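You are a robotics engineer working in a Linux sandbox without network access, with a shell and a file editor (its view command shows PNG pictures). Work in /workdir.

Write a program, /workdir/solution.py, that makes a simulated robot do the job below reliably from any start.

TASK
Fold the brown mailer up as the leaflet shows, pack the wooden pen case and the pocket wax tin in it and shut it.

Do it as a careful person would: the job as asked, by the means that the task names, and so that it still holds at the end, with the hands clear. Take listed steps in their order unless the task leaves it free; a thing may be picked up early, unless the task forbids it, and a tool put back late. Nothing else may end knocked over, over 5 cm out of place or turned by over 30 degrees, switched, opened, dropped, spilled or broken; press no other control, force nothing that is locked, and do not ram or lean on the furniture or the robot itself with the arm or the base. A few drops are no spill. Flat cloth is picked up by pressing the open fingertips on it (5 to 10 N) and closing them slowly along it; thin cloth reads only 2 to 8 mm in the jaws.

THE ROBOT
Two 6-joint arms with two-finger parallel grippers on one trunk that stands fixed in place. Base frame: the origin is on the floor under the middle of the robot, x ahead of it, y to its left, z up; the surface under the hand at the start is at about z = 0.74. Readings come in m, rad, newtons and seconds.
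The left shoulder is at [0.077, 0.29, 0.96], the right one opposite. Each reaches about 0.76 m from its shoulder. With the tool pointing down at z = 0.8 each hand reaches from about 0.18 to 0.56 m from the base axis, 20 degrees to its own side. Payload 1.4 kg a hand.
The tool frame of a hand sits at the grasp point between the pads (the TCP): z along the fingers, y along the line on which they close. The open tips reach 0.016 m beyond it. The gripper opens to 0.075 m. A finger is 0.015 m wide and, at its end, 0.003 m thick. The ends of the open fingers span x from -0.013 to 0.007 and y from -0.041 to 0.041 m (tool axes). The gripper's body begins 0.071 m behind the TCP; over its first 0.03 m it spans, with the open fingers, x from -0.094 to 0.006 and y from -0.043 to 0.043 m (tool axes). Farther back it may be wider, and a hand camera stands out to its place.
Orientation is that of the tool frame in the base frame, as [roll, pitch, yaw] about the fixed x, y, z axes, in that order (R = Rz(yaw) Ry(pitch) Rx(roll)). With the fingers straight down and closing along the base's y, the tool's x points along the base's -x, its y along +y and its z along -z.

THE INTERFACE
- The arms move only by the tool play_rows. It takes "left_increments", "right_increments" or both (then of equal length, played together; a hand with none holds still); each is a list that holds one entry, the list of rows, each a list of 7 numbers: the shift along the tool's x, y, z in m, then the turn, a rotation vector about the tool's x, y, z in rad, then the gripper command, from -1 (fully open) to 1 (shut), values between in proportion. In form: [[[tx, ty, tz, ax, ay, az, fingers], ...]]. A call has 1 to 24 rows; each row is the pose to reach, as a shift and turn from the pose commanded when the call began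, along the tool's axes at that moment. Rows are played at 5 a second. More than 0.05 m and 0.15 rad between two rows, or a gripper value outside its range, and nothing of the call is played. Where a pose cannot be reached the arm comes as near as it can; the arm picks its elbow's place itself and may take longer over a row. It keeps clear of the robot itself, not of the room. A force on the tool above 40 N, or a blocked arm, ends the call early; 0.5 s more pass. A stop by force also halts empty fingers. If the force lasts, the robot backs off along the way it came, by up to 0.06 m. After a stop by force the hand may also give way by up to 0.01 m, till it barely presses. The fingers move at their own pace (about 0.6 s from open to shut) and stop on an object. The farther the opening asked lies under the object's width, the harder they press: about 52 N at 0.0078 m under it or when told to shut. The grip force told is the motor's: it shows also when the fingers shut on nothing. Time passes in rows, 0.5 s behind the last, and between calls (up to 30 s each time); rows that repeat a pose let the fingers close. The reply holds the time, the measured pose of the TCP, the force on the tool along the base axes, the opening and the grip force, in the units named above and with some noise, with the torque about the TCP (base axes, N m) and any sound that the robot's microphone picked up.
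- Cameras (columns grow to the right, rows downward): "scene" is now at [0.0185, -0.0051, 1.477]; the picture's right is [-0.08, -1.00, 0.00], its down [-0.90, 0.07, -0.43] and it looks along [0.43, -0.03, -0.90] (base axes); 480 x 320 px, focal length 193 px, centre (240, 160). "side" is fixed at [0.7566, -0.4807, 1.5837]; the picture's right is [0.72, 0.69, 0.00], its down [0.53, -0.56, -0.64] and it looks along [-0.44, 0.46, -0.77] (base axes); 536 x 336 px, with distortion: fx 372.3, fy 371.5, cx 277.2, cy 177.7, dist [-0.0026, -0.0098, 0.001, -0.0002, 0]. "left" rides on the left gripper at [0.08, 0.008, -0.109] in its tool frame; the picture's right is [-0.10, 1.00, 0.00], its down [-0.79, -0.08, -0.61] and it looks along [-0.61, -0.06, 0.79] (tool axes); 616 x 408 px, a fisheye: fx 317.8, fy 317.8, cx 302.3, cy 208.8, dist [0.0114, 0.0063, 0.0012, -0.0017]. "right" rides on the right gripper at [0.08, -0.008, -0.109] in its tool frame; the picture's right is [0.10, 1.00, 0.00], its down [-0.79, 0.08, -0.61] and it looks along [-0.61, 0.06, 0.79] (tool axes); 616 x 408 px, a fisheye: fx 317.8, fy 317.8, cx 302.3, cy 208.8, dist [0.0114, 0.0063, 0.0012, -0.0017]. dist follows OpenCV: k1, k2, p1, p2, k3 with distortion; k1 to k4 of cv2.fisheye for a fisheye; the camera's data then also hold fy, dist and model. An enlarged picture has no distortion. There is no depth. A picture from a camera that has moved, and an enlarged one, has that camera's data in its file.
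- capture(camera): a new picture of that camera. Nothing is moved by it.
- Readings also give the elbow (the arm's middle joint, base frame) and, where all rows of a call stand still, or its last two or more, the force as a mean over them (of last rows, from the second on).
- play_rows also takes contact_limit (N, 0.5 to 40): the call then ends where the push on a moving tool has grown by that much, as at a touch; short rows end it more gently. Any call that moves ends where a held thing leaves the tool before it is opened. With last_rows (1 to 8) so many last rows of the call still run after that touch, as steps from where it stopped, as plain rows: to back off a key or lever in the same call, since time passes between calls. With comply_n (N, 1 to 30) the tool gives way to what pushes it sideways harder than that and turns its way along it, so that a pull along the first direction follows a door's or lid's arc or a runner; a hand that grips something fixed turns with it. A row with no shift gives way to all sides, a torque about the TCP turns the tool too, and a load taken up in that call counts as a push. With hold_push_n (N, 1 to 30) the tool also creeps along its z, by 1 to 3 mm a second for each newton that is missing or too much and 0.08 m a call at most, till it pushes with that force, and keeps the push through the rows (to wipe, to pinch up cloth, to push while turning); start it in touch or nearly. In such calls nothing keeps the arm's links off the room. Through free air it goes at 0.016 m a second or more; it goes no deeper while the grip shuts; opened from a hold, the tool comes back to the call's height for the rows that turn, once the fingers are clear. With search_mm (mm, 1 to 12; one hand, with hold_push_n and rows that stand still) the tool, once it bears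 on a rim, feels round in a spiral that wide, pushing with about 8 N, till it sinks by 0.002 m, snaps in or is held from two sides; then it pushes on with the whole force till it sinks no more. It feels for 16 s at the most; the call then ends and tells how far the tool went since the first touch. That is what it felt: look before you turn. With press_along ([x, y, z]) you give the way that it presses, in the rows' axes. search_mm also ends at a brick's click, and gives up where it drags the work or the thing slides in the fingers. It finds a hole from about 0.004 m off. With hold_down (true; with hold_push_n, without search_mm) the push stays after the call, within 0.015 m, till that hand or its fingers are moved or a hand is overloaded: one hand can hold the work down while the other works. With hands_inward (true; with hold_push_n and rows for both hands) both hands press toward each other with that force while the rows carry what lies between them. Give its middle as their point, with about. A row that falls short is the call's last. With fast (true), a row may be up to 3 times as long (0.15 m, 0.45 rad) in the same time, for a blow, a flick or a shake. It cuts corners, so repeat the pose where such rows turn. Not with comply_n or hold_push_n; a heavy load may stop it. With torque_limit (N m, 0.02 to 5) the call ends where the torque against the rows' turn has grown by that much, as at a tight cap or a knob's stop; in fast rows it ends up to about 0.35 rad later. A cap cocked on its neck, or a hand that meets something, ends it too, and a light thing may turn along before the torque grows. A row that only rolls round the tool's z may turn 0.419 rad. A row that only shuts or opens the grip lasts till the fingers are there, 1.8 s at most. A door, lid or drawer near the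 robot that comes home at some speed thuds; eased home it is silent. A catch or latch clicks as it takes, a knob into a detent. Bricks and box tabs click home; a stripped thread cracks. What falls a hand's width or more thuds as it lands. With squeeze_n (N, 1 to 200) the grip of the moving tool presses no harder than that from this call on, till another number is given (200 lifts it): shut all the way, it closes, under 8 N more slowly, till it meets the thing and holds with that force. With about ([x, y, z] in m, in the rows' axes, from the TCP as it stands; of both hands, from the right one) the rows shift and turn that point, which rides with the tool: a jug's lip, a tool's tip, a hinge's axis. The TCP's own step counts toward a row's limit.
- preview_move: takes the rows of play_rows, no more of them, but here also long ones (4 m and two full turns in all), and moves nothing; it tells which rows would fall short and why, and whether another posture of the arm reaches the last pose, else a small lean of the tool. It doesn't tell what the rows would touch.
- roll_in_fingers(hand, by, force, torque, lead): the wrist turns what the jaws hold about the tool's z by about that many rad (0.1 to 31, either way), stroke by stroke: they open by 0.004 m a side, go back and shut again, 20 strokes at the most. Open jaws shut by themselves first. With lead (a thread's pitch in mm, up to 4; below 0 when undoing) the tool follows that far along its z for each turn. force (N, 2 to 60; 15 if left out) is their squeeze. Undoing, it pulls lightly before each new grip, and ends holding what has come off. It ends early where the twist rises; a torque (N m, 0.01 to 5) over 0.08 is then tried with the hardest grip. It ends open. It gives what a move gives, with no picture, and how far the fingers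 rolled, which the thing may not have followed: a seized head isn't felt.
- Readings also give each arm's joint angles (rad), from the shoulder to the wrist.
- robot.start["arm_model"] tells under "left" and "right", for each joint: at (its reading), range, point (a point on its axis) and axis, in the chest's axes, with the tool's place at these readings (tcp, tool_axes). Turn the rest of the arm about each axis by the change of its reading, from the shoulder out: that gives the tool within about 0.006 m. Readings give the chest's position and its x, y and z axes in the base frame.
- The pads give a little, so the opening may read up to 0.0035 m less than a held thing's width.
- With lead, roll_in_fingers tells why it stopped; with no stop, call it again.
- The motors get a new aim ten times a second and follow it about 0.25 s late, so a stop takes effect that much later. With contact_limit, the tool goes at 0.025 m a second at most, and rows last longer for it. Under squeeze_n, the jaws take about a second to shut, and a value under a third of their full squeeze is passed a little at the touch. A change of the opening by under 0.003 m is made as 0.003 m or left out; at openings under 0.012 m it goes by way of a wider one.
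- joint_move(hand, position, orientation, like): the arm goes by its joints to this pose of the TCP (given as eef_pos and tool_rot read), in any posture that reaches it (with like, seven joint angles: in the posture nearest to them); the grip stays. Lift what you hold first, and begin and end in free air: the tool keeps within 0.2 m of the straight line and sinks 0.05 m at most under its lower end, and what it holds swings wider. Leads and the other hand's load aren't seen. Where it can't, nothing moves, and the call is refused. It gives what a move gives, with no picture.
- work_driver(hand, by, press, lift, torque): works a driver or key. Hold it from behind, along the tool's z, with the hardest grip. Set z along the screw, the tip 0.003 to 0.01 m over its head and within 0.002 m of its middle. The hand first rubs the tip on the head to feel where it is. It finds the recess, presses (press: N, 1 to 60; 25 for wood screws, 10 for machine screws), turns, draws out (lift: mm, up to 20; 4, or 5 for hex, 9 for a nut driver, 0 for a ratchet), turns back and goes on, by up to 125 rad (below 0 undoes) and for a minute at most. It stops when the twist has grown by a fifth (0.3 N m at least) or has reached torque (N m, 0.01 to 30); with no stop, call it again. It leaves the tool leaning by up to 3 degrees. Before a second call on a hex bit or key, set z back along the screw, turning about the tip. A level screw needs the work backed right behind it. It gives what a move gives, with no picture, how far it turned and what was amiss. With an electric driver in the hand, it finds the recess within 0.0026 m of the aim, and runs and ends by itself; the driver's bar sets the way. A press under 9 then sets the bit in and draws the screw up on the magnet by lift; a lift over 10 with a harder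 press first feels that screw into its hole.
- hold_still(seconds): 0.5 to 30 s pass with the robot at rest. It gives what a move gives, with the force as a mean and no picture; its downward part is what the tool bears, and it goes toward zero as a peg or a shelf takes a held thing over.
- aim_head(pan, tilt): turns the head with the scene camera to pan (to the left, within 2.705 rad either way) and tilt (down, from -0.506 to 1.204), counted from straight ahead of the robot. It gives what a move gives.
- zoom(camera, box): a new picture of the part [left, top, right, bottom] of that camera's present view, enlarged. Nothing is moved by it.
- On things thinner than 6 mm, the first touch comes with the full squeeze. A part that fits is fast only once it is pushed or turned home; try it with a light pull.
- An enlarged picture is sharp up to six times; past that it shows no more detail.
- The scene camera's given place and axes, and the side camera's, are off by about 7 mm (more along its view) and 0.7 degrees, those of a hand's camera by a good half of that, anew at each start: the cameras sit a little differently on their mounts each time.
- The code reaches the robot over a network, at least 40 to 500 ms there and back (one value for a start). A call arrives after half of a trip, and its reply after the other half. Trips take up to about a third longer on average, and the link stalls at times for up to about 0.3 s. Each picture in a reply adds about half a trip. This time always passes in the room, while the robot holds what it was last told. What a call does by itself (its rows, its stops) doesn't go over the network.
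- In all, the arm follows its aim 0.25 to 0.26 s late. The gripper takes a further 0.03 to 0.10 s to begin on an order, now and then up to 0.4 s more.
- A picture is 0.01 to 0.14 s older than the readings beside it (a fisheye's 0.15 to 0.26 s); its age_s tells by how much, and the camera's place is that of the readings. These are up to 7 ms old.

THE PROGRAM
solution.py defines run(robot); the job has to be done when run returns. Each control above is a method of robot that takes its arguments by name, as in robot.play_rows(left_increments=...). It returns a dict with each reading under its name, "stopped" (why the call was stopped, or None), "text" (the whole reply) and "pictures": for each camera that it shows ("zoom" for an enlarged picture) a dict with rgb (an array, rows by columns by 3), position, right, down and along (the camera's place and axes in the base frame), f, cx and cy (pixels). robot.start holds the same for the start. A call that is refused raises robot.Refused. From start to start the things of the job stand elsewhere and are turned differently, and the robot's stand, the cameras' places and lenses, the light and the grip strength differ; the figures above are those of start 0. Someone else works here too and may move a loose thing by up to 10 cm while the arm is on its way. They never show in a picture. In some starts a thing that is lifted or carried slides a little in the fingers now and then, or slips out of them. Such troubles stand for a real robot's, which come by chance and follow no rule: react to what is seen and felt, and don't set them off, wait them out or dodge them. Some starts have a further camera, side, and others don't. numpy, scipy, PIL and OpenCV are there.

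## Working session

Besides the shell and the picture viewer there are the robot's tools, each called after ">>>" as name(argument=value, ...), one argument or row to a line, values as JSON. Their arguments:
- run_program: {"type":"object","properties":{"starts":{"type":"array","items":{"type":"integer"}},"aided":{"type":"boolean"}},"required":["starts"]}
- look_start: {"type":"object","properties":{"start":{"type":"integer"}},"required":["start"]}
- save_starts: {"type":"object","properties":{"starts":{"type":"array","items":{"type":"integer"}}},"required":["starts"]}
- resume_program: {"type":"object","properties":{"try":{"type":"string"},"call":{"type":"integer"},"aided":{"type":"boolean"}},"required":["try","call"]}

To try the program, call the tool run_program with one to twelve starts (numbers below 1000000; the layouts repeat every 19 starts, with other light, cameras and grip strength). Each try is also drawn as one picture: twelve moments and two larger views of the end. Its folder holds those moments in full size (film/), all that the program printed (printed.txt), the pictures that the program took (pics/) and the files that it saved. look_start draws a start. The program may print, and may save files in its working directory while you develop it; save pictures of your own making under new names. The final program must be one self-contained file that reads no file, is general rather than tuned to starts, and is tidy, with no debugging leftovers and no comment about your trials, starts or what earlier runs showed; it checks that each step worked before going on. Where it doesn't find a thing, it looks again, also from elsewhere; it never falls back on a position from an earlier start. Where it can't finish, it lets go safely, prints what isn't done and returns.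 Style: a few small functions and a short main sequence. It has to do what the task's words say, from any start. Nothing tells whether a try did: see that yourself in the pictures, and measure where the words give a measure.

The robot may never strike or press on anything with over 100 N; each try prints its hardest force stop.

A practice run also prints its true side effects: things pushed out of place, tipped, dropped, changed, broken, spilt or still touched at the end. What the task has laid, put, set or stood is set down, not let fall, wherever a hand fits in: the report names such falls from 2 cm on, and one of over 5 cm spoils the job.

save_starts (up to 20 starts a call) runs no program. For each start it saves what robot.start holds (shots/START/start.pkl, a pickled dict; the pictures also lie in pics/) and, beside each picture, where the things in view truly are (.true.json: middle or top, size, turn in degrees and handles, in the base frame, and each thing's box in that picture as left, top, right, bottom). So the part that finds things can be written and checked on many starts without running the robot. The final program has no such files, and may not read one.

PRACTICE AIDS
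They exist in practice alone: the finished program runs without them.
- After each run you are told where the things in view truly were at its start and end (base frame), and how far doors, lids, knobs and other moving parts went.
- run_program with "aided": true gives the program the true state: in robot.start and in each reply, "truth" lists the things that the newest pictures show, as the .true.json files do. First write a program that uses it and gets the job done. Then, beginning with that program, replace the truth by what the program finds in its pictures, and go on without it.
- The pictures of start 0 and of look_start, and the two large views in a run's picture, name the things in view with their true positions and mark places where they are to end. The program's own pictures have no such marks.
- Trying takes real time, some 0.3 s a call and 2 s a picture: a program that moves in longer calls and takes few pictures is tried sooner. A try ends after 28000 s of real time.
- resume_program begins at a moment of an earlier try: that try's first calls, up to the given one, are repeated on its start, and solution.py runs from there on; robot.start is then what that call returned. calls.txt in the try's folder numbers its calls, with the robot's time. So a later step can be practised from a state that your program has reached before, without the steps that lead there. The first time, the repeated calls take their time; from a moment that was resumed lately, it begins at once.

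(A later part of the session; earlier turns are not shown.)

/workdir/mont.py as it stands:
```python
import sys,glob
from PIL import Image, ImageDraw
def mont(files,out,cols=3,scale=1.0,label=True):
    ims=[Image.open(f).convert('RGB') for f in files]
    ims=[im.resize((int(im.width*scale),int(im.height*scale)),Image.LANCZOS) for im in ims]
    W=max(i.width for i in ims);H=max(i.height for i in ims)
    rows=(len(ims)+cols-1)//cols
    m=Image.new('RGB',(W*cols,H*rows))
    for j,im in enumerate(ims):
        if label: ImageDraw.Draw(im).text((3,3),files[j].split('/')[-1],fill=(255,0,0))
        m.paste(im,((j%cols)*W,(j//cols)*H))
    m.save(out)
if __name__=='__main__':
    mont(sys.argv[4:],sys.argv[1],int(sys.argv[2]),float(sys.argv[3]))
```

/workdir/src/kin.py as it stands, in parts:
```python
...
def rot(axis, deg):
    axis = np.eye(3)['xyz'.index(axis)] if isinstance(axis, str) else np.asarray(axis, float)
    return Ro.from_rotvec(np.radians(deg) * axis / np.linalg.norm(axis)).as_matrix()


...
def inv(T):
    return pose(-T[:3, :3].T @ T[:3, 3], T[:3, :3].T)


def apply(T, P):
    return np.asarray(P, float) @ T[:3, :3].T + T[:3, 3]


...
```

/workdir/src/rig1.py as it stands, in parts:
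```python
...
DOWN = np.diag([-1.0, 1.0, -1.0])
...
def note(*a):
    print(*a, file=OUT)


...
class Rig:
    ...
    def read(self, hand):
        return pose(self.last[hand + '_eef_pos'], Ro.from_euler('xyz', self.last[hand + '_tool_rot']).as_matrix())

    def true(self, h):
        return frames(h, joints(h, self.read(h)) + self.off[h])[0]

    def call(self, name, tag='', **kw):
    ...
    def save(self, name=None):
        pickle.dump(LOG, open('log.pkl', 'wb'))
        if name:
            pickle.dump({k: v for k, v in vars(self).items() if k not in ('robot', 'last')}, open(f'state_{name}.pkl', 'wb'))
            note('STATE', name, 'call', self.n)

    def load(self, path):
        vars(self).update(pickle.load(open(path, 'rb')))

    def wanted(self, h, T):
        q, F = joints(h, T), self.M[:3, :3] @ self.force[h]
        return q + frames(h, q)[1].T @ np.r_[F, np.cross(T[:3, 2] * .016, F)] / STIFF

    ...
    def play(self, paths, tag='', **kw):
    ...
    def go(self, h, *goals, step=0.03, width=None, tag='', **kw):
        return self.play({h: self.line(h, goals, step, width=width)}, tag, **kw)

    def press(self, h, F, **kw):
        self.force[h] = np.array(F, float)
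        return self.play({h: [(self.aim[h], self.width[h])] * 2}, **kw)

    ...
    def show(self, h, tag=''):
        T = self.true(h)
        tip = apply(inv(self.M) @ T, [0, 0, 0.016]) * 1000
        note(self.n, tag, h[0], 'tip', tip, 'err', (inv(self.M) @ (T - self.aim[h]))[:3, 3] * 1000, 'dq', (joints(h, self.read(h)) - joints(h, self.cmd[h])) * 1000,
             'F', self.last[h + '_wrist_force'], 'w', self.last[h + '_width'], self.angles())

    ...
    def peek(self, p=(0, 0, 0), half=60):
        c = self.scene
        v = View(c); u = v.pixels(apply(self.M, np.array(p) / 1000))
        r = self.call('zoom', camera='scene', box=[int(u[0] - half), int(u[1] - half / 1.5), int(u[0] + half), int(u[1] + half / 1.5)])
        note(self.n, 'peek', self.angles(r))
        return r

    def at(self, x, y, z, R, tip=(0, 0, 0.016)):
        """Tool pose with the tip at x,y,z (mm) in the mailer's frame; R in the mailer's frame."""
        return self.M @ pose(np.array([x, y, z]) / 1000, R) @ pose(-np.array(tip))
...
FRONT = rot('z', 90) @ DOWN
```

```bash
cd /workdir; ls start0/pics my runs/009_start15 runs/009_start15/pics; cat shots/15/*.true.json | head -c 6000; cat dev.py mk.sh last.sh
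```

```text
my:
a.png
b.png
cal.pkl
f_017_left.png
f_019_left.png
f_021_left.png
f_023_left.png
f_026_left.png
f_028_left.png
f_030_left.png
f_033_left.png
f_035_left.png
f_038_left.png
f_041_left.png
f_043_left.png
f_046_left.png
f_048_left.png
f_051_left.png
f_055_right.png
f_057_right.png
f_059_right.png
f_061_right.png
f_064_right.png
f_066_right.png
f_068_right.png
f_071_right.png
f_073_right.png
f_076_right.png
f_079_right.png
f_081_right.png
f_084_right.png
f_086_right.png
f_089_right.png
rect.png
s0.png
scene_0.png
scene_10.png

runs/009_start15:
cal.pkl
calls.txt
film
film.png
log.pkl
out.txt
pics
printed.txt
solution.py
state_cal.pkl

runs/009_start15/pics:
000_left.json
000_left.png
000_right.json
000_right.png
000_scene.json
000_scene.png
000_side.json
000_side.png
003_scene.json
003_scene.png
005_left.json
005_left.png
008_left.json
008_left.png
010_left.json
010_left.png
013_left.json
013_left.png
015_left.json
015_left.png
018_left.json
018_left.png
020_left.json
020_left.png
023_left.json
023_left.png
027_right.json
027_right.png
029_right.json
029_right.png
032_right.json
032_right.png
034_right.json
034_right.png
037_right.json
037_right.png
039_right.json
039_right.png
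042_right.json
042_right.png
044_right.json
044_right.png

start0/pics:
000_left.json
000_left.png
000_right.json
000_right.png
000_scene.json
000_scene.png
000_side.json
000_side.png
import sys,json,glob,pickle,os
for f in ('kin','cam'): exec(open(f'/workdir/src/{f}.py').read())
np.set_printoptions(precision=1,suppress=True,linewidth=200)
def loadpic(p):
    p=p.replace('.png','')
    d=json.load(open(p+'.json')); d['rgb']=cv2.imread(p+'.png')[:,:,::-1].copy(); return d
HALF=np.array([(0,-108.5),(5,-110),(9,-114),(10.5,-119),(98.5,-119),(98.5,-117.3),(126.5,-115.3),(151.5,-101),(151.5,-64),(148.5,-60.5),(151,-59),(163,-59),(163,-55),(228.6,-52),(228.6,52),(163,55),(163,59),(151,59),(148.5,60.5),(151.5,64),(151.5,101),(126.5,115.3),(98.5,117.3),(98.5,120),(91,120),(91,122),(97,123),(108,128),(120,138),(131,153),(142,169),(142,207),(91,224.5),(91,232),(85.3,232),(85.3,267),(83.8,274.5),(79.5,281),(73,285.5),(65.3,287),(0,287)])/1000
#!/bin/bash
cd /workdir/src; out=/workdir/solution.py; : > $out
for f in "$@"; do cat $f.py >> $out; printf '\n\n' >> $out; done
python3 -m py_compile $out
#!/bin/bash
cd /workdir; d=$(ls -d runs/* | sort -V | tail -1); echo $d; cat $d/out.txt; ls $d/pics | grep png | tr '\n' ' 'cat: 'shots/15/*.true.json': No such file or directory
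```

View /workdir/start0/pics/000_side.png

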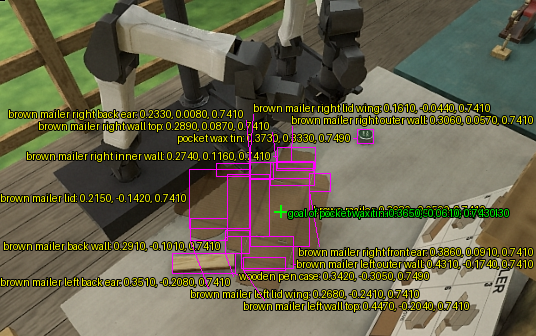

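```bash
cd /workdir; ls shots/15 shots/15/*; python3 - <<'E'
import json,glob
f=glob.glob('shots/15/pics/*side*.true.json') or glob.glob('shots/15/pics/*.true.json')
d=json.load(open(f[0]))
for t in (d if isinstance(d,list) else d.get('things',d)): print(t)
E
python3 mont.py my/a.png 2 1 runs/009_start15/pics/003_scene.png runs/009_start15/pics/000_side.png runs/009_start15/pics/005_left.png runs/009_start15/pics/010_left.png
```

```text
shots/15/start.pkl

shots/15:
pics
start.pkl

shots/15/pics:
000_left.json
000_left.png
000_left.true.json
000_right.json
000_right.png
000_right.true.json
000_scene.json
000_scene.png
000_scene.true.json
000_side.json
000_side.png
000_side.true.json
{'name': 'brown mailer', 'centre': [0.35, 0.056, 0.741], 'size': [0.201, 0.115, 0.003], 'yaw': -104.0, 'tilt': 0, 'foot_top_z': [0.74, 0.743], 'box': [232, 156, 302, 217]}
{'name': 'wooden pen case', 'centre': [0.527, -0.205, 0.749], 'size': [0.15, 0.036, 0.018], 'yaw': 79.0, 'tilt': 0, 'foot_top_z': [0.74, 0.758], 'box': [147, 138, 173, 177]}
{'name': 'brown mailer inside', 'top': [0.353, 0.055, 0.743], 'size': [0.157, 0.088], 'yaw': -104.0}
{'name': 'pocket wax tin', 'centre': [0.469, 0.436, 0.749], 'size': [0.051, 0.051, 0.018], 'yaw': -19.0, 'tilt': 0, 'foot_top_z': [0.74, 0.758], 'box': [316, 300, 344, 329]}
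{'name': 'brown mailer right inner wall', 'centre': [0.303, -0.137, 0.741], 'handles': [[0.298, -0.159, 0.741]], 'moves': 'turns', 'axis': [-0.97, 0.23, 0.0], 'pivot': [0.31, -0.108, 0.741], 'now': 0.0, 'shut_open': [90.0, 0.0], 'box': [220, 132, 262, 152]}
{'name': 'brown mailer right wall top', 'centre': [0.311, -0.105, 0.741], 'moves': 'turns', 'axis': [-0.97, 0.23, 0.0], 'pivot': [0.312, -0.101, 0.741], 'now': 0.0, 'shut_open': [90.0, 0.0], 'box': [225, 143, 262, 153]}
{'name': 'brown mailer left inner wall', 'centre': [0.396, 0.249, 0.741], 'handles': [[0.401, 0.271, 0.741]], 'moves': 'turns', 'axis': [0.97, -0.23, 0.0], 'pivot': [0.389, 0.22, 0.741], 'now': 0.0, 'shut_open': [90.0, 0.0], 'box': [270, 222, 324, 255]}
{'name': 'brown mailer left front ear', 'centre': [0.294, 0.196, 0.741], 'handles': [[0.303, 0.214, 0.741]], 'moves': 'turns', 'axis': [0.97, -0.23, 0.0], 'pivot': [0.286, 0.171, 0.741], 'now': -0.0, 'shut_open': [90.0, 0.0], 'box': [303, 196, 327, 217]}
{'name': 'brown mailer right outer wall', 'centre': [0.319, -0.072, 0.741], 'moves': 'turns', 'axis': [-0.97, 0.23, 0.0], 'pivot': [0.326, -0.042, 0.741], 'now': -0.0, 'shut_open': [90.0, 0.0], 'box': [224, 144, 271, 166]}
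{'name': 'brown mailer left wall top', 'centre': [0.388, 0.217, 0.741], 'moves': 'turns', 'axis': [0.97, -0.23, 0.0], 'pivot': [0.387, 0.213, 0.741], 'now': 0.0, 'shut_open': [90.0, 0.0], 'box': [269, 220, 313, 236]}
{'name': 'brown mailer right back ear', 'centre': [0.405, -0.084, 0.741], 'handles': [[0.396, -0.102, 0.741]], 'moves': 'turns', 'axis': [-0.97, 0.23, 0.0], 'pivot': [0.413, -0.06, 0.741], 'now': 0.0, 'shut_open': [90.0, 0.0], 'box': [210, 156, 231, 173]}
{'name': 'brown mailer left outer wall', 'centre': [0.38, 0.184, 0.741], 'moves': 'turns', 'axis': [0.97, -0.23, 0.0], 'pivot': [0.373, 0.154, 0.741], 'now': -0.0, 'shut_open': [90.0, 0.0], 'box': [259, 203, 314, 236]}
{'name': 'brown mailer right front ear', 'centre': [0.236, -0.043, 0.741], 'handles': [[0.236, -0.064, 0.741]], 'moves': 'turns', 'axis': [-0.97, 0.23, 0.0], 'pivot': [0.24, -0.018, 0.741], 'now': -0.0, 'shut_open': [90.0, 0.0], 'box': [266, 142, 290, 156]}
{'name': 'brown mailer right lid wing', 'centre': [0.493, -0.094, 0.741], 'handles': [[0.5, -0.118, 0.741]], 'moves': 'turns', 'axis': [-0.97, 0.23, 0.0], 'pivot': [0.496, -0.072, 0.741], 'now': 0.0, 'shut_open': [90.0, 0.0], 'box': [173, 167, 211, 185]}
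```

View /workdir/my/a.png

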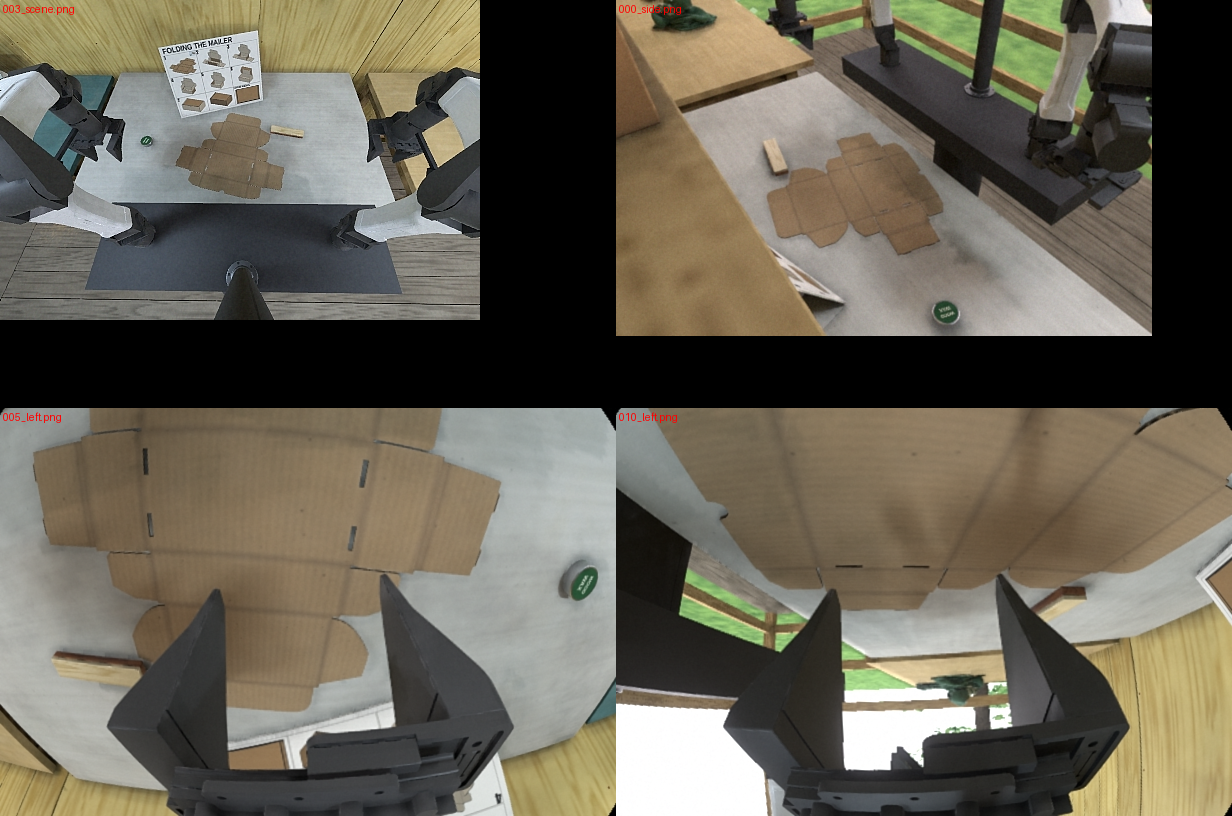

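```bash
cd /workdir; cat runs/009_start15/out.txt | tail -7
python3 - <<'E'
s=open('src/rig1.py').read()
s=s.replace("np.cross(T[:3, 2] * .016, F)","np.cross(T[:3, :3] @ getattr(self, 'point', {}).get(h, [0, 0, .016]), F)")
open('src/rig1.py','w').write(s)
E
cat > src/e4.py <<'E'
def run(robot):
    g = Rig(robot); g.load('/workdir/runs/009_start15/state_cal.pkl')
    h = 'left'
    g.peek()
    w = .070
    tip = (0.001, w / 2, .016)
    R = rot('x', 2.5) @ DOWN
    g.go(h, g.at(-30, -54, 60, R, tip), step=.04, width=w); g.show(h, 'above')
    g.go(h, g.at(-30, -54, 12, R, tip), step=.02); g.show(h, 'near')
    g.call('capture', camera=h)
    g.go(h, g.at(-30, -54, 3, R, tip), step=.005); g.show(h, 'at')
    g.point = {h: np.array([0, .02, .016])}
    g.press(h, [0, 0, -18]); g.show(h, 'press')
    g.call('capture', camera=h)
    g.save('w0')
    g.play({h: [(g.aim[h], 0.0)] * 6}, squeeze_n=10); g.show(h, 'squeeze')
    g.call('capture', camera=h)
    w = g.last[h + '_width']
    tip = (0.001, w / 2, .016)
    g.point = {h: np.array(tip)}
    p = apply(inv(g.M) @ g.aim[h], tip) * 1000
    g.force[h] = np.array([0, 0, -15.])
    for a in (5, 10, 20, 30, 40):
        g.go(h, g.at(*p, rot('x', -a) @ R, tip), step=.008); g.show(h, f'rot{a}')
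    g.call('capture', camera=h)
    g.save('w1')
    g.play({h: [(g.aim[h], 0.075)] * 4}); g.show(h, 'open')
    g.call('hold_still', seconds=5); g.show(h, 'wait')
    g.call('capture', camera=h)
    g.save('w2')
E
./mk.sh kin cam rig1 flat e4
```

```text
right 172 [0.8 0.5 0.4 2.2 2.1 1. ]
right 168 [1.  0.8 0.5 3.5 4.  1.2]
right 138 [0.6 0.6 0.3 1.8 1.7 1.5]
[346.2  66.1] -101.98976879590118  @[0.35, 0.056, 0.741] -104.0 t0 1.9790260954307946
[-27.4  -5.7  11.2  31.3  14.7 -29.4] [ 0.9 -1.4  1.8] [-3.3 19.2  7.9]
[ 16.7  -4.4   2.8 -24.9 -19.5  20.5] [-1.  -2.1  6.7] [ -4.4 -22.6  -4.2]
STATE cal call 37
```

>>> resume_program(
  try="runs/009_start15",
  call=37,
  aided=true,
)

```text
start 15: the program ran to its end; ended at 71 s after 6 calls; force stops 0; side effects: order box is still touched; picture: runs/010_start15/film.png
truly, at the start (base frame, m): brown mailer middle [0.35, 0.056, 0.741], turned -104.0 degrees; wooden pen case middle [0.527, -0.205, 0.749], turned 79.0 degrees; brown mailer inside top [0.353, 0.055, 0.743], turned -104.0 degrees; pocket wax tin middle [0.469, 0.436, 0.749], turned -19.0 degrees; brown mailer right inner wall middle [0.303, -0.137, 0.741], turned to 0.0 degrees (shut 90.0, open 0.0); brown mailer right wall top middle [0.311, -0.105, 0.741], turned to 0.0 degrees (shut 90.0, open 0.0); brown mailer left inner wall middle [0.396, 0.249, 0.741], turned to 0.0 degrees (shut 90.0, open 0.0); brown mailer left front ear middle [0.294, 0.196, 0.741], turned to -0.0 degrees (shut 90.0, open 0.0); brown mailer right outer wall middle [0.319, -0.072, 0.741], turned to -0.0 degrees (shut 90.0, open 0.0); brown mailer left wall top middle [0.388, 0.217, 0.741], turned to 0.0 degrees (shut 90.0, open 0.0); brown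 mailer right back ear middle [0.405, -0.084, 0.741], turned to 0.0 degrees (shut 90.0, open 0.0); brown mailer left outer wall middle [0.38, 0.184, 0.741], turned to -0.0 degrees (shut 90.0, open 0.0); brown mailer right front ear middle [0.236, -0.043, 0.741], turned to -0.0 degrees (shut 90.0, open 0.0); brown mailer right lid wing middle [0.493, -0.094, 0.741], turned to 0.0 degrees (shut 90.0, open 0.0)
truly, at the end (base frame, m): brown mailer middle [0.35, 0.056, 0.741], turned -104.0 degrees; wooden pen case middle [0.527, -0.205, 0.749], turned 79.0 degrees; brown mailer inside top [0.353, 0.055, 0.743], turned -104.0 degrees; pocket wax tin middle [0.469, 0.436, 0.749], turned -19.0 degrees; brown mailer front wall middle [0.264, 0.076, 0.741], turned to 0.0 degrees (shut 90.0, open 0.0); brown mailer left front ear middle [0.294, 0.196, 0.741], turned to -0.0 degrees (shut 90.0, open 0.0); brown mailer left outer wall middle [0.38, 0.184, 0.741], turned to -0.0 degrees (shut 90.0, open 0.0); brown mailer right front ear middle [0.236, -0.043, 0.741], turned to -0.0 degrees (shut 90.0, open 0.0); brown mailer left wall top middle [0.388, 0.217, 0.741], turned to 0.0 degrees (shut 90.0, open 0.0); brown mailer back wall middle [0.435, 0.035, 0.741], turned to -0.0 degrees (shut 90.0, open 0.0); brown mailer right outer wall middle [0.319, -0.072, 0.741], turned to -0.0 degrees (shut 90.0, open 0.0); brown mailer left inner wall middle [0.396, 0.249, 0.741], turned to 0.0 degrees (shut 90.0, open 0.0); brown mailer left back ear middle [0.463, 0.155, 0.741], turned to 0.0 degrees (shut 90.0, open 0.0); brown mailer right wall top middle [0.311, -0.105, 0.741], turned to 0.0 degrees (shut 90.0, open 0.0); brown mailer right back ear middle [0.405, -0.084, 0.741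], turned to 0.0 degrees (shut 90.0, open 0.0); brown mailer right inner wall middle [0.303, -0.137, 0.741], turned to 0.0 degrees (shut 90.0, open 0.0)
truly, parts that move: brown mailer right inner wall turns from 90 (shut) to 0 (open) degrees: 0 at the start, 0 to 0 on the way, 0 at the end; brown mailer right wall top turns from 90 (shut) to 0 (open) degrees: 0 at the start, 0 to 0 on the way, 0 at the end; brown mailer left inner wall turns from 90 (shut) to 0 (open) degrees: 0 at the start, 0 to 0 on the way, 0 at the end; brown mailer left front ear turns from 90 (shut) to 0 (open) degrees: -0 at the start, -0 to -0 on the way, -0 at the end; brown mailer right outer wall turns from 90 (shut) to 0 (open) degrees: -0 at the start, -0 to -0 on the way, -0 at the end; brown mailer left wall top turns from 90 (shut) to 0 (open) degrees: 0 at the start, 0 to 0 on the way, 0 at the end; brown mailer right back ear turns from 90 (shut) to 0 (open) degrees: 0 at the start, 0 to 0 on the way, 0 at the end; brown mailer left outer wall turns from 90 (shut) to 0 (open) degrees: -0 at the start, -0 to -0 on the way, -0 at the end
```

```bash
cd /workdir; ./last.sh
```

```text
runs/010_start15
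38 peek  @[0.35, 0.056, 0.741] -104.0 t0
39 above l tip [-28.1 -86.7  57.3] err [ 0.9  2.3 -1.1] dq [ -8.7  -4.1   7.1  19.7 -13.4  29.7] F [-2.8, 3.1, 0.8] w 0.0699  @[0.35, 0.056, 0.741] -104.0 t0
40 near l tip [-31.9 -91.4   8.8] err [-2.7 -2.2 -1.7] dq [ -5.7 -10.  -13.8  26.7 -11.   13.3] F [0.1, 0.3, 1.9] w 0.0699  @[0.35, 0.056, 0.741] -104.0 t0
42 at l tip [-29.8 -89.    2.9] err [-0.7  0.   1.4] dq [ -4.4 -18.5 -19.6  31.7  -9.6  14.8] F [0.6, -0.8, 6.9] w 0.0699  @[0.35, 0.056, 0.741] -104.0 t0
["left hand out of reach, approached as far as the arm can: row 2 (row 2: the arm would meet the robot's body; short by 0.016 m and 0.052 rad)"]
048_zoom.png 052_left.png 
```

View /workdir/runs/010_start15/pics/052_left.png

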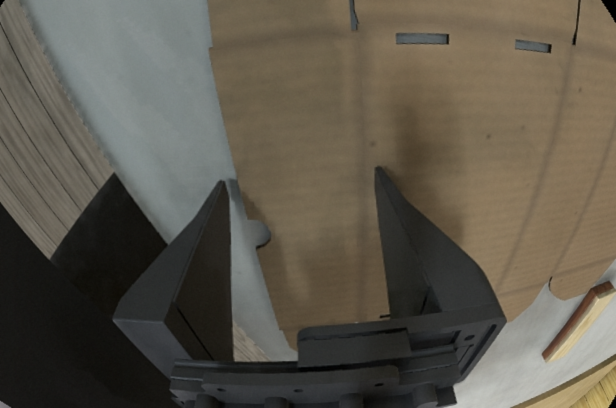

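```bash
cd /workdir; cat an4.py
```

```text
exec(open('dev.py').read())
from scipy.optimize import least_squares
def delta(x): return pose(x[:3],Ro.from_rotvec(x[3:6]).as_matrix())
D=pickle.load(open('my/cal.pkl','rb'))
L=pickle.load(open('runs/003_start15/log.pkl','rb'))
caps=[L[i-1] for i,e in enumerate(L) if e['tag']=='cal']
CAM=lambda h:pose([.08,.008*SIDE[h],-.109])
for mode in (0,1):
  def res(x,show=False):
    out=[];W=pose([x[0]+.35,x[1]+.056,0],rot('z',np.degrees(x[2])))@pose([-.35,-.056,0])
    for (h,E,Et,q),e in zip(D,caps):
        p=x[3:21] if h=='left' else x[21:]
        q=joints(h,E);err=q-joints(h,e['cmd'][h])
        A=frames(h,q+p[:6]+(p[12:18]*np.tanh(err/np.array([5,15,12,15,15,20])*1000) if mode else 0))[0]
        B=W@Et@CAM(h)@inv(delta(p[6:12]))@inv(CAM(h))
        r=np.r_[(A-B)[:3,3]*1000,rotvec(A[:3,:3]@B[:3,:3].T)*150]
        if show: print(h,r)
        out+=list(r)
    for p in(x[3:21],x[21:]): out+=list(p[6:9]/.003)+list(p[9:12]/.006)+list(p[12:]/.01)+list(p[:6]/.05)
    return np.array(out)
  r=least_squares(res,np.zeros(39),loss='soft_l1',x_scale=.01);rr=res(r.x,mode==1)
  print(r.x[:3]*1000,'\n',r.x[3:21]*1000,'\n',r.x[21:]*1000, rr[:180].reshape(-1,6).std(0))
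```

```bash
cd /workdir; cat > src/e4.py <<'E'
def run(robot):
    g = Rig(robot); g.load('/workdir/runs/009_start15/state_cal.pkl')
    h = 'left'
    g.peek()
    w = .074
    tip = (0.001, -w / 2, .016)
    R = rot('y', -2.5) @ FRONT
    note((R @ [0, -1, 0]))
    tip = (0.001, -w / 2, .016)
    X = -159
    g.go(h, g.at(X, 0, 60, R, tip), step=.04, width=w); g.show(h, 'above')
    g.go(h, g.at(X, 0, 12, R, tip), step=.02); g.show(h, 'near')
    g.go(h, g.at(X, 0, 3, R, tip), step=.005); g.show(h, 'at')
    g.point = {h: np.array([0, -.02, .016])}
    g.press(h, [0, 0, -18]); g.show(h, 'press')
    g.call('capture', camera=h)
    g.save('w0')
    g.play({h: [(g.aim[h], 0.0)] * 6}, squeeze_n=10); g.show(h, 'squeeze')
    g.call('capture', camera=h)
    w = g.last[h + '_width']
    tip = (0.001, -w / 2, .016)
    g.point = {h: np.array(tip)}
    p = apply(inv(g.M) @ g.aim[h], tip) * 1000
    g.force[h] = np.array([0, 0, -15.])
    for a in (5, 10, 20, 30, 40):
        g.go(h, g.at(*p, rot('y', a) @ R, tip), step=.008); g.show(h, f'rot{a}')
    g.call('capture', camera=h)
    g.save('w1')
    g.play({h: [(g.aim[h], 0.075)] * 4}); g.show(h, 'open')
    g.call('hold_still', seconds=5); g.show(h, 'wait')
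    g.call('capture', camera=h)
    g.save('w2')
E
./mk.sh kin cam rig1 flat e4
```

```text
(no output)
```

>>> resume_program(
  try="runs/009_start15",
  call=37,
  aided=true,
)

```text
start 15: the program ran to its end; ended at 93 s after 17 calls; force stops 0; side effects: order box left roll is still touched; order box left inner is still touched; picture: runs/011_start15/film.png
truly, at the start (base frame, m): brown mailer middle [0.35, 0.056, 0.741], turned -104.0 degrees; wooden pen case middle [0.527, -0.205, 0.749], turned 79.0 degrees; brown mailer inside top [0.353, 0.055, 0.743], turned -104.0 degrees; pocket wax tin middle [0.469, 0.436, 0.749], turned -19.0 degrees; brown mailer right inner wall middle [0.303, -0.137, 0.741], turned to 0.0 degrees (shut 90.0, open 0.0); brown mailer right wall top middle [0.311, -0.105, 0.741], turned to 0.0 degrees (shut 90.0, open 0.0); brown mailer left inner wall middle [0.396, 0.249, 0.741], turned to 0.0 degrees (shut 90.0, open 0.0); brown mailer left front ear middle [0.294, 0.196, 0.741], turned to -0.0 degrees (shut 90.0, open 0.0); brown mailer right outer wall middle [0.319, -0.072, 0.741], turned to -0.0 degrees (shut 90.0, open 0.0); brown mailer left wall top middle [0.388, 0.217, 0.741], turned to 0.0 degrees (shut 90.0, open 0.0); brown mailer right back ear middle [0.405, -0.084, 0.741], turned to 0.0 degrees (shut 90.0, open 0.0); brown mailer left outer wall middle [0.38, 0.184, 0.741], turned to -0.0 degrees (shut 90.0, open 0.0); brown mailer right front ear middle [0.236, -0.043, 0.741], turned to -0.0 degrees (shut 90.0, open 0.0); brown mailer right lid wing middle [0.493, -0.094, 0.741], turned to 0.0 degrees (shut 90.0, open 0.0)
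truly, at the end (base frame, m): brown mailer middle [0.349, 0.064, 0.742], turned -103.0 degrees; wooden pen case middle [0.527, -0.205, 0.749], turned 79.0 degrees; brown mailer inside top [0.353, 0.064, 0.743], turned -103.0 degrees; pocket wax tin middle [0.469, 0.436, 0.749], turned -19.0 degrees; brown mailer left inner wall middle [0.393, 0.258, 0.742], turned to 0.3 degrees (shut 90.0, open 0.0); brown mailer left wall top middle [0.386, 0.226, 0.741], turned to -0.1 degrees (shut 90.0, open 0.0); brown mailer left outer wall middle [0.378, 0.193, 0.741], turned to -0.0 degrees (shut 90.0, open 0.0); brown mailer left back ear middle [0.461, 0.165, 0.742], turned to 0.0 degrees (shut 90.0, open 0.0); brown mailer left front ear middle [0.292, 0.204, 0.742], turned to 0.0 degrees (shut 90.0, open 0.0); brown mailer left lid wing middle [0.545, 0.134, 0.742], turned to 0.0 degrees (shut 90.0, open 0.0); brown mailer back wall middle [0.435, 0.045, 0.742], turned to -0.0 degrees (shut 90.0, open 0.0); brown mailer front wall middle [0.263, 0.084, 0.742], turned to 0.0 degrees (shut 90.0, open 0.0); brown mailer lid middle [0.519, 0.025, 0.741], turned to 0.0 degrees (shut 90.0, open 0.0); brown mailer tuck flap middle [0.599, 0.006, 0.742], turned to 0.0 degrees (shut 90.0, open 0.0); brown mailer right outer wall middle [0.319, -0.064, 0.742], turned to 0.0 degrees (shut 90.0, open 0.0); brown mailer right back ear middle [0.405, -0.075, 0.742], turned to 0.0 degrees (shut 90.0, open 0.0)
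truly, parts that move: brown mailer right inner wall turns from 90 (shut) to 0 (open) degrees: 0 at the start, 0 to 0 on the way, 0 at the end; brown mailer right wall top turns from 90 (shut) to 0 (open) degrees: 0 at the start, 0 to 0 on the way, 0 at the end; brown mailer left inner wall turns from 90 (shut) to 0 (open) degrees: 0 at the start, 0 to 1.9 on the way, 0.3 at the end; brown mailer left front ear turns from 90 (shut) to 0 (open) degrees: -0 at the start, -0 to -0 on the way, 0 at the end; brown mailer right outer wall turns from 90 (shut) to 0 (open) degrees: -0 at the start, -0 to -0 on the way, 0 at the end; brown mailer left wall top turns from 90 (shut) to 0 (open) degrees: 0 at the start, -0.3 to 2.2 on the way, -0.1 at the end; brown mailer right back ear turns from 90 (shut) to 0 (open) degrees: 0 at the start, 0 to 0 on the way, 0 at the end; brown mailer left outer wall turns from 90 (shut) to 0 (open) degrees: -0 at the start, -0 to -0 on the way, -0 at the end
```

```bash
cd /workdir; ./last.sh; d=$(ls -d runs/* | sort -V | tail -1); python3 mont.py my/a.png 2 1 $d/pics/*left.png
```

```text
runs/011_start15
38 peek  @[0.35, 0.056, 0.741] -104.0 t0
[ 1. -0.  0.]
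39 above l tip [-192.3    0.1   54.4] err [ 3.6 -0.8 -4. ] dq [  0.7  -9.9  26.    8.1  11.9 -16.6] F [-5.3, 0.6, 0.3] w 0.0749  @[0.35, 0.056, 0.741] -104.0 t0
40 near l tip [-191.9   -0.8    8.1] err [ 4.  -1.7 -2.3] dq [ -0.1 -11.7 -11.6  17.2  10.3  -8.4] F [0.1, 0.5, 1.7] w 0.0749  @[0.35, 0.056, 0.741] -104.0 t0
41 at l tip [-192.1    2.1    2. ] err [3.7 1.  0.6] dq [ -0.4 -20.7 -13.   15.6   9.7  -8.7] F [-0.4, 0.5, 4.5] w 0.0749  @[0.35, 0.056, 0.741] -104.0 t0
42 press l tip [-194.5    1.    -1.1] err [ 1.7  0.  -2.4] dq [  4.3 -81.6 -44.2  31.4 -44.   28.5] F [0.1, -1.4, 18.0] w 0.0746  @[0.349, 0.056, 0.741] -104.0 t0
STATE w0 call 43
44 squeeze l tip [-194.2    0.9   -1. ] err [ 2.  -0.  -2.4] dq [  5.2 -80.2 -46.5  34.3 -43.9  28.4] F [0.8, 0.6, 19.3] w 0.0718  @[0.349, 0.057, 0.741] -104.0 t0
46 rot5 l tip [-193.3    1.1    3.2] err [ 2.5  0.1 -1.3] dq [ -6.4 -27.3 -42.2   4.8 -68.5 -26.6] F [5.1, -1.2, 7.5] w 0.0707 liw=2 lwt=2 @[0.349, 0.057, 0.742] -104.0 t0
47 rot10 l tip [-193.8   -0.6    6.5] err [ 2.  -1.6 -1.2] dq [ -0.9 -31.5 -33.5  -4.6 -27.1  -8.7] F [4.7, -2.0, 8.2] w 0.0554 liw=1 @[0.349, 0.056, 0.742] -103.0 t0
48 rot20 l tip [-187.6   -1.7    7.1] err [ 6.4 -2.4 -6.5] dq [  0.9 -57.1  -9.7  -0.7  -9.7 -18.7] F [-2.3, -0.2, 10.6] w 0.0309 liw=1 @[0.349, 0.061, 0.742] -103.0 t0
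49 rot30 l tip [-182.8   -3.8    4.3] err [  8.6  -4.4 -14.9] dq [ -2.8 -40.   -5.7 -11.1   5.5 -27.3] F [-1.2, -3.1, 14.4] w 0.0005 liw=1 @[0.35, 0.067, 0.742] -103.0 t0
50 rot40 l tip [-181.4   -4.3    4.8] err [  6.4  -4.9 -19.5] dq [-14.3 -41.3   7.5 -27.2  25.1 -39.2] F [-1.4, 3.9, 5.0] w 0.0005  @[0.35, 0.067, 0.742] -103.0 t0
STATE w1 call 51
52 open l tip [-203.2   -4.2   28.3] err [-13.5  -4.7   2.5] dq [-14.7 -40.  -22.7  62.4 162.8 -32.8] F [2.1, 2.2, 9.7] w 0.0736  @[0.349, 0.064, 0.742] -103.0 t0
53 wait l tip [-203.2   -4.2   28.3] err [-13.5  -4.7   2.5] dq [-14.7 -40.  -22.7  62.4 162.8 -32.8] F [2.2, 2.8, 9.8] w 0.0736  @[0.349, 0.064, 0.742] -103.0 t0
STATE w2 call 54
049_zoom.png 055_left.png 058_left.png 065_left.png 070_left.png 
```

View /workdir/my/a.png

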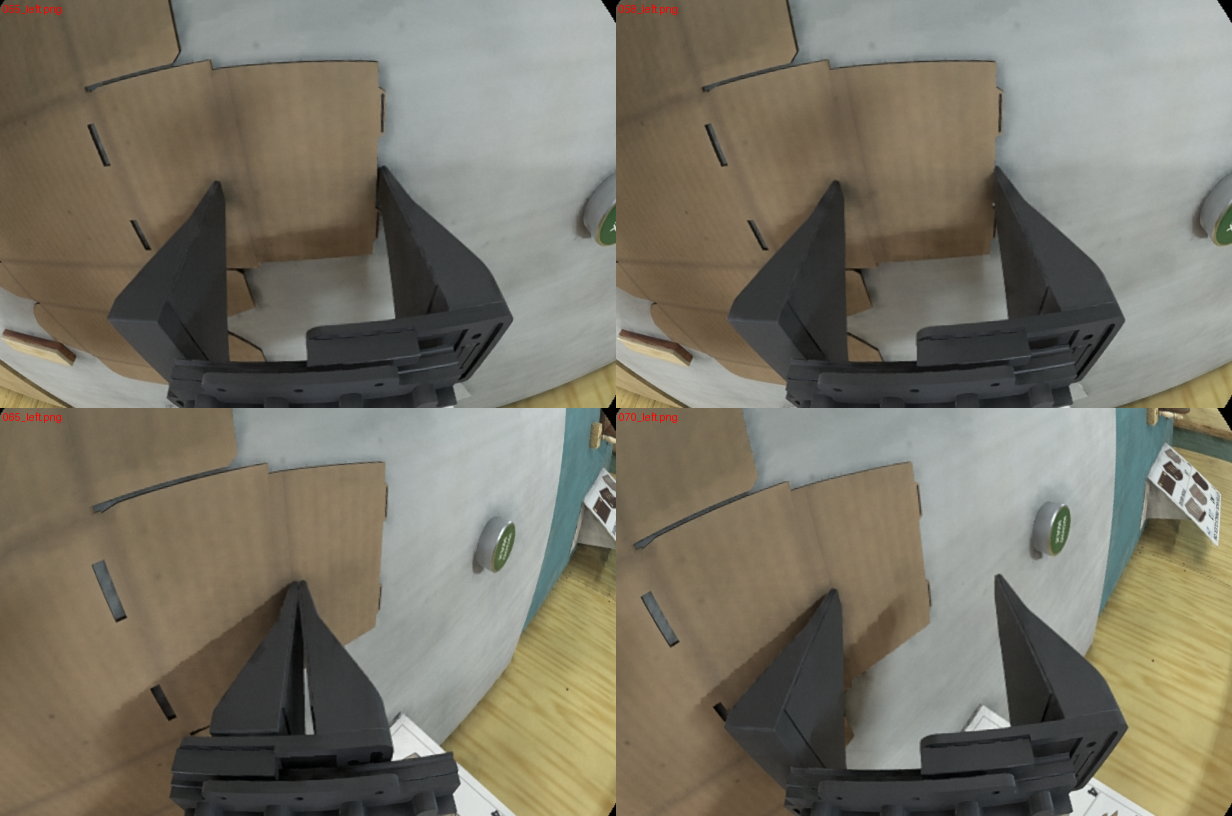

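```bash
cd /workdir; tail -20 runs/011_start15/calls.txt | cut -c1-100; cat > src/e4.py <<'E'
def run(robot):
    g = Rig(robot); g.load('/workdir/runs/011_start15/state_w0.pkl')
    h = 'left'
    R = rot('y', -2.5) @ FRONT
    g.point = {h: np.array([0, -.03, .016])}
    g.press(h, [0, 0, -26]); g.show(h, 'press')
    g.play({h: [(g.aim[h], 0.0)] * 4}, squeeze_n=12); g.show(h, 'squeeze')
    note(g.last['text'])
    g.save('sq')
    w = g.last[h + '_width']
    tip = (0.001, -w / 2, .016)
    g.point = {h: np.array(tip)}
    p = apply(inv(g.M) @ g.aim[h], tip) * 1000
    for a in (1, 3, 5):
        g.go(h, g.at(*p, rot('y', a) @ R, tip), step=.008); g.show(h, f'rot{a}')
        for i in range(3):
            r = g.call('hold_still', seconds=1)
            note(r['time'], r['left_width'], r['left_grip_force'], [t['now'] for t in r['truth'] if 'left inner' in t['name'] or 'left wall top' in t['name']], apply(inv(g.M) @ g.true(h), [[0, -w/2, .016], [0, w/2, .016]])[:, 2] * 1000)
    g.save('w1')
E
./mk.sh kin cam rig1 flat e4
```

```text
35 58.1 s play_rows
36 58.4 s capture
37 62.0 s play_rows
38 62.4 s zoom
39 64.9 s play_rows
40 66.4 s play_rows
41 67.6 s play_rows
42 68.8 s play_rows
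43 69.1 s capture
44 76.1 s play_rows
45 76.4 s capture
46 77.7 s play_rows
47 79.8 s play_rows
48 81.4 s play_rows
49 83.0 s play_rows
50 84.4 s play_rows
51 84.7 s capture
52 86.9 s play_rows
53 92.7 s hold_still
54 93.0 s capture
```

>>> resume_program(
  try="runs/011_start15",
  call=43,
  aided=true,
)

```text
start 15: the program ran to its end; ended at 97 s after 14 calls; force stops 0; side effects: order box left side is still touched; order box left inner is still touched; picture: runs/012_start15/film.png
truly, at the start (base frame, m): brown mailer middle [0.35, 0.056, 0.741], turned -104.0 degrees; wooden pen case middle [0.527, -0.205, 0.749], turned 79.0 degrees; brown mailer inside top [0.353, 0.055, 0.743], turned -104.0 degrees; pocket wax tin middle [0.469, 0.436, 0.749], turned -19.0 degrees; brown mailer right inner wall middle [0.303, -0.137, 0.741], turned to 0.0 degrees (shut 90.0, open 0.0); brown mailer right wall top middle [0.311, -0.105, 0.741], turned to 0.0 degrees (shut 90.0, open 0.0); brown mailer left inner wall middle [0.396, 0.249, 0.741], turned to 0.0 degrees (shut 90.0, open 0.0); brown mailer left front ear middle [0.294, 0.196, 0.741], turned to -0.0 degrees (shut 90.0, open 0.0); brown mailer right outer wall middle [0.319, -0.072, 0.741], turned to -0.0 degrees (shut 90.0, open 0.0); brown mailer left wall top middle [0.388, 0.217, 0.741], turned to 0.0 degrees (shut 90.0, open 0.0); brown mailer right back ear middle [0.405, -0.084, 0.741], turned to 0.0 degrees (shut 90.0, open 0.0); brown mailer left outer wall middle [0.38, 0.184, 0.741], turned to -0.0 degrees (shut 90.0, open 0.0); brown mailer right front ear middle [0.236, -0.043, 0.741], turned to -0.0 degrees (shut 90.0, open 0.0); brown mailer right lid wing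 middle [0.493, -0.094, 0.741], turned to 0.0 degrees (shut 90.0, open 0.0)
truly, at the end (base frame, m): brown mailer middle [0.349, 0.057, 0.742], turned -104.0 degrees; wooden pen case middle [0.527, -0.205, 0.749], turned 79.0 degrees; brown mailer inside top [0.353, 0.056, 0.743], turned -104.0 degrees; pocket wax tin middle [0.469, 0.436, 0.749], turned -19.0 degrees; brown mailer left inner wall middle [0.396, 0.25, 0.744], turned to 2.2 degrees (shut 90.0, open 0.0); brown mailer left wall top middle [0.388, 0.218, 0.742], turned to 2.3 degrees (shut 90.0, open 0.0); brown mailer left outer wall middle [0.38, 0.185, 0.741], turned to -0.0 degrees (shut 90.0, open 0.0); brown mailer left back ear middle [0.463, 0.156, 0.742], turned to 0.0 degrees (shut 90.0, open 0.0); brown mailer left front ear middle [0.294, 0.197, 0.742], turned to 0.0 degrees (shut 90.0, open 0.0); brown mailer left lid wing middle [0.546, 0.124, 0.742], turned to 0.0 degrees (shut 90.0, open 0.0); brown mailer back wall middle [0.435, 0.036, 0.742], turned to -0.0 degrees (shut 90.0, open 0.0); brown mailer front wall middle [0.264, 0.077, 0.742], turned to 0.0 degrees (shut 90.0, open 0.0); brown mailer lid middle [0.519, 0.016, 0.741], turned to 0.0 degrees (shut 90.0, open 0.0); brown mailer tuck flap middle [0.599, -0.004, 0.741], turned to 0.0 degrees (shut 90.0, open 0.0); brown mailer right outer wall middle [0.319, -0.071, 0.742], turned to -0.0 degrees (shut 90.0, open 0.0); brown mailer right back ear middle [0.405, -0.083, 0.742], turned to 0.0 degrees (shut 90.0, open 0.0)
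truly, parts that move: brown mailer right inner wall turns from 90 (shut) to 0 (open) degrees: 0 at the start, 0 to 0 on the way, 0 at the end; brown mailer right wall top turns from 90 (shut) to 0 (open) degrees: 0 at the start, 0 to 0 on the way, 0 at the end; brown mailer left inner wall turns from 90 (shut) to 0 (open) degrees: 0 at the start, 0 to 2.2 on the way, 2.2 at the end; brown mailer left front ear turns from 90 (shut) to 0 (open) degrees: -0 at the start, -0 to -0 on the way, 0 at the end; brown mailer right outer wall turns from 90 (shut) to 0 (open) degrees: -0 at the start, -0 to -0 on the way, -0 at the end; brown mailer left wall top turns from 90 (shut) to 0 (open) degrees: 0 at the start, 0 to 2.3 on the way, 2.3 at the end; brown mailer right back ear turns from 90 (shut) to 0 (open) degrees: 0 at the start, 0 to 0 on the way, 0 at the end; brown mailer left outer wall turns from 90 (shut) to 0 (open) degrees: -0 at the start, -0 to -0 on the way, -0 at the end
```

```bash
cd /workdir; ./last.sh
```

```text
runs/012_start15
44 press l tip [-194.8   -0.7   -2. ] err [ 1.4 -1.6 -3.4] dq [   4.7 -110.4  -55.3   41.6  -85.6   36.5] F [1.3, -1.8, 25.5] w 0.0746  @[0.349, 0.056, 0.741] -104.0 t0
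45 squeeze l tip [-195.     0.1   -2.1] err [ 1.2 -0.7 -3.5] dq [   3.5 -106.   -62.8   46.7  -87.5   35.3] F [0.8, -0.9, 25.8] w 0.072  @[0.349, 0.057, 0.741] -104.0 t0
time: 77.0
left_eef_pos: [0.3959, 0.2429, 0.7525]
left_tool_rot: [-3.101, 0.028, 2.932]
left_wrist_force: [0.8, -0.9, 25.8]
left_mean force: [0.89, -1.06, 24.89]
left_moment: [-0.61, 0.17, 0.22]
left_width: 0.072
left_grip_force: 13.6
left_joint angles: [0.155, 0.7, 0.0, 1.841, 0.576, 1.531, -0.054]
left_elbow: [0.2481, 0.271, 1.162]
right_eef_pos: [0.2693, -0.427, 0.9685]
right_tool_rot: [-3.14, -0.012, -3.136]
right_wrist_force: [-2.4, 1.7, -1.8]
right_mean force: [-2.98, 1.56, -1.87]
right_moment: [0.02, -0.05, -0.03]
right_width: 0.0749
right_grip_force: 0.1
right_joint angles: [-0.461, 0.052, 0.0, 1.82, 1.278, 1.578, -0.468]
right_elbow: [0.09, -0.3151, 1.2239]
left joints allow a turn about the tool's z of: [1.92, -2.269]
chest position: [-0.0001, -0.0002, 0.96]
chest axes: [[1.0, 0.0, 0.0003], [0.0, 1.0, 0.0002], [-0.0003, -0.0002, 1.0]]
head pan, tilt: [0.0, 1.098]
STATE sq call 45
46 rot1 l tip [-193.5   -0.7   -1.2] err [ 2.5 -1.7 -3.3] dq [  -0.2  -75.7  -49.9   37.  -111.3  -14.4] F [4.6, 0.0, 19.0] w 0.072  @[0.349, 0.057, 0.742] -104.0 t0
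79.9 0.072 12.7 [-0.0, 0.4] [-0.1 -2. ]
81.7 0.072 12.9 [-0.0, 0.5] [-0.2 -1.9]
83.5 0.072 12.8 [-0.0, 0.5] [-0.  -1.7]
50 rot3 l tip [-193.3    0.4    0.3] err [ 2.5 -0.7 -3. ] dq [  -6.   -70.3  -51.5   30.9 -110.5  -24.3] F [5.4, -0.4, 18.7] w 0.072 liw=1 lwt=1 @[0.349, 0.057, 0.742] -104.0 t0
86.3 0.072 11.9 [0.7, 1.3] [0.3 0.2]
88.1 0.072 12.5 [0.7, 1.3] [0.5 0.4]
90.0 0.0718 11.7 [0.8, 1.4] [0.6 0.5]
54 rot5 l tip [-193.3    0.6    1.7] err [ 2.4 -0.5 -2.8] dq [  -8.   -71.8  -51.5   18.9 -100.1  -30.3] F [3.7, -0.1, 19.1] w 0.0718 liw=2 lwt=2 @[0.349, 0.057, 0.741] -104.0 t0
92.8 0.0718 10.8 [2.1, 2.2] [0.8 2.9]
94.6 0.0718 11.1 [2.2, 2.2] [0.7 3. ]
96.4 0.0718 10.8 [2.2, 2.3] [0.6 3.1]
STATE w1 call 57
056_left.png 
```

```bash
cd /workdir; cat > src/e4.py <<'E'
def run(robot):
    g = Rig(robot); g.load('/workdir/runs/012_start15/state_w1.pkl')
    h = 'left'
    R = rot('y', -2.5) @ FRONT
    w = g.last[h + '_width']
    tip = g.point[h]
    p = apply(inv(g.M) @ g.aim[h], tip) * 1000
    for a in (7, 10, 14, 20, 27, 35, 45):
        r = g.go(h, g.at(*p, rot('y', a) @ R, tip), step=.008); g.show(h, f'rot{a}')
        note(r['time'], r['left_width'], r['left_grip_force'], [t['now'] for t in r['truth'] if 'left inner' in t['name'] or 'left wall top' in t['name']], apply(inv(g.M) @ g.true(h), [[0, -w/2, .016], [0, w/2, .016]])[:, 2] * 1000)
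        if a in (10, 20): g.save(f'r{a}')
    g.call('capture', camera=h)
    g.save('w2')
    g.play({h: [(g.aim[h], 0.075)] * 1}); g.show(h, 'open')
    g.call('hold_still', seconds=5); g.show(h, 'wait')
E
./mk.sh kin cam rig1 flat e4
```

```text
(no output)
```

>>> resume_program(
  try="runs/012_start15",
  call=57,
  aided=true,
)

```text
start 15: the program ran to its end; ended at 114 s after 10 calls; force stops 0; side effects: order box left roll is still touched; picture: runs/013_start15/film.png
truly, at the start (base frame, m): brown mailer middle [0.35, 0.056, 0.741], turned -104.0 degrees; wooden pen case middle [0.527, -0.205, 0.749], turned 79.0 degrees; brown mailer inside top [0.353, 0.055, 0.743], turned -104.0 degrees; pocket wax tin middle [0.469, 0.436, 0.749], turned -19.0 degrees; brown mailer right inner wall middle [0.303, -0.137, 0.741], turned to 0.0 degrees (shut 90.0, open 0.0); brown mailer right wall top middle [0.311, -0.105, 0.741], turned to 0.0 degrees (shut 90.0, open 0.0); brown mailer left inner wall middle [0.396, 0.249, 0.741], turned to 0.0 degrees (shut 90.0, open 0.0); brown mailer left front ear middle [0.294, 0.196, 0.741], turned to -0.0 degrees (shut 90.0, open 0.0); brown mailer right outer wall middle [0.319, -0.072, 0.741], turned to -0.0 degrees (shut 90.0, open 0.0); brown mailer left wall top middle [0.388, 0.217, 0.741], turned to 0.0 degrees (shut 90.0, open 0.0); brown mailer right back ear middle [0.405, -0.084, 0.741], turned to 0.0 degrees (shut 90.0, open 0.0); brown mailer left outer wall middle [0.38, 0.184, 0.741], turned to -0.0 degrees (shut 90.0, open 0.0); brown mailer right front ear middle [0.236, -0.043, 0.741], turned to -0.0 degrees (shut 90.0, open 0.0); brown mailer right lid wing middle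 [0.493, -0.094, 0.741], turned to 0.0 degrees (shut 90.0, open 0.0)
truly, at the end (base frame, m): brown mailer middle [0.349, 0.053, 0.742], turned -103.0 degrees; wooden pen case middle [0.527, -0.205, 0.749], turned 79.0 degrees; brown mailer inside top [0.353, 0.052, 0.743], turned -103.0 degrees; pocket wax tin middle [0.469, 0.436, 0.749], turned -19.0 degrees; brown mailer left inner wall middle [0.394, 0.245, 0.75], turned to 17.7 degrees (shut 90.0, open 0.0); brown mailer left wall top middle [0.387, 0.214, 0.741], turned to -0.5 degrees (shut 90.0, open 0.0); brown mailer left outer wall middle [0.379, 0.181, 0.742], turned to 0.0 degrees (shut 90.0, open 0.0); brown mailer left back ear middle [0.462, 0.153, 0.742], turned to 0.0 degrees (shut 90.0, open 0.0); brown mailer left front ear middle [0.293, 0.192, 0.742], turned to 0.0 degrees (shut 90.0, open 0.0); brown mailer left lid wing middle [0.545, 0.122, 0.742], turned to 0.0 degrees (shut 90.0, open 0.0); brown mailer back wall middle [0.435, 0.033, 0.742], turned to 0.0 degrees (shut 90.0, open 0.0); brown mailer front wall middle [0.264, 0.073, 0.742], turned to 0.0 degrees (shut 90.0, open 0.0); brown mailer lid middle [0.519, 0.014, 0.742], turned to -0.0 degrees (shut 90.0, open 0.0); brown mailer tuck flap middle [0.6, -0.005, 0.741], turned to 0.0 degrees (shut 90.0, open 0.0); brown mailer right outer wall middle [0.32, -0.075, 0.742], turned to 0.0 degrees (shut 90.0, open 0.0); brown mailer right back ear middle [0.406, -0.086, 0.742], turned to 0.0 degrees (shut 90.0, open 0.0)
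truly, parts that move: brown mailer right inner wall turns from 90 (shut) to 0 (open) degrees: 0 at the start, 0 to 0 on the way, 0 at the end; brown mailer right wall top turns from 90 (shut) to 0 (open) degrees: 0 at the start, 0 to 0 on the way, 0 at the end; brown mailer left inner wall turns from 90 (shut) to 0 (open) degrees: 0 at the start, 0 to 44.2 on the way, 17.7 at the end; brown mailer left front ear turns from 90 (shut) to 0 (open) degrees: -0 at the start, -0 to -0 on the way, 0 at the end; brown mailer right outer wall turns from 90 (shut) to 0 (open) degrees: -0 at the start, -0 to -0 on the way, 0 at the end; brown mailer left wall top turns from 90 (shut) to 0 (open) degrees: 0 at the start, -0.5 to 13.3 on the way, -0.5 at the end; brown mailer right back ear turns from 90 (shut) to 0 (open) degrees: 0 at the start, 0 to 0 on the way, 0 at the end; brown mailer left outer wall turns from 90 (shut) to 0 (open) degrees: -0 at the start, -0.1 to -0 on the way, 0 at the end
```

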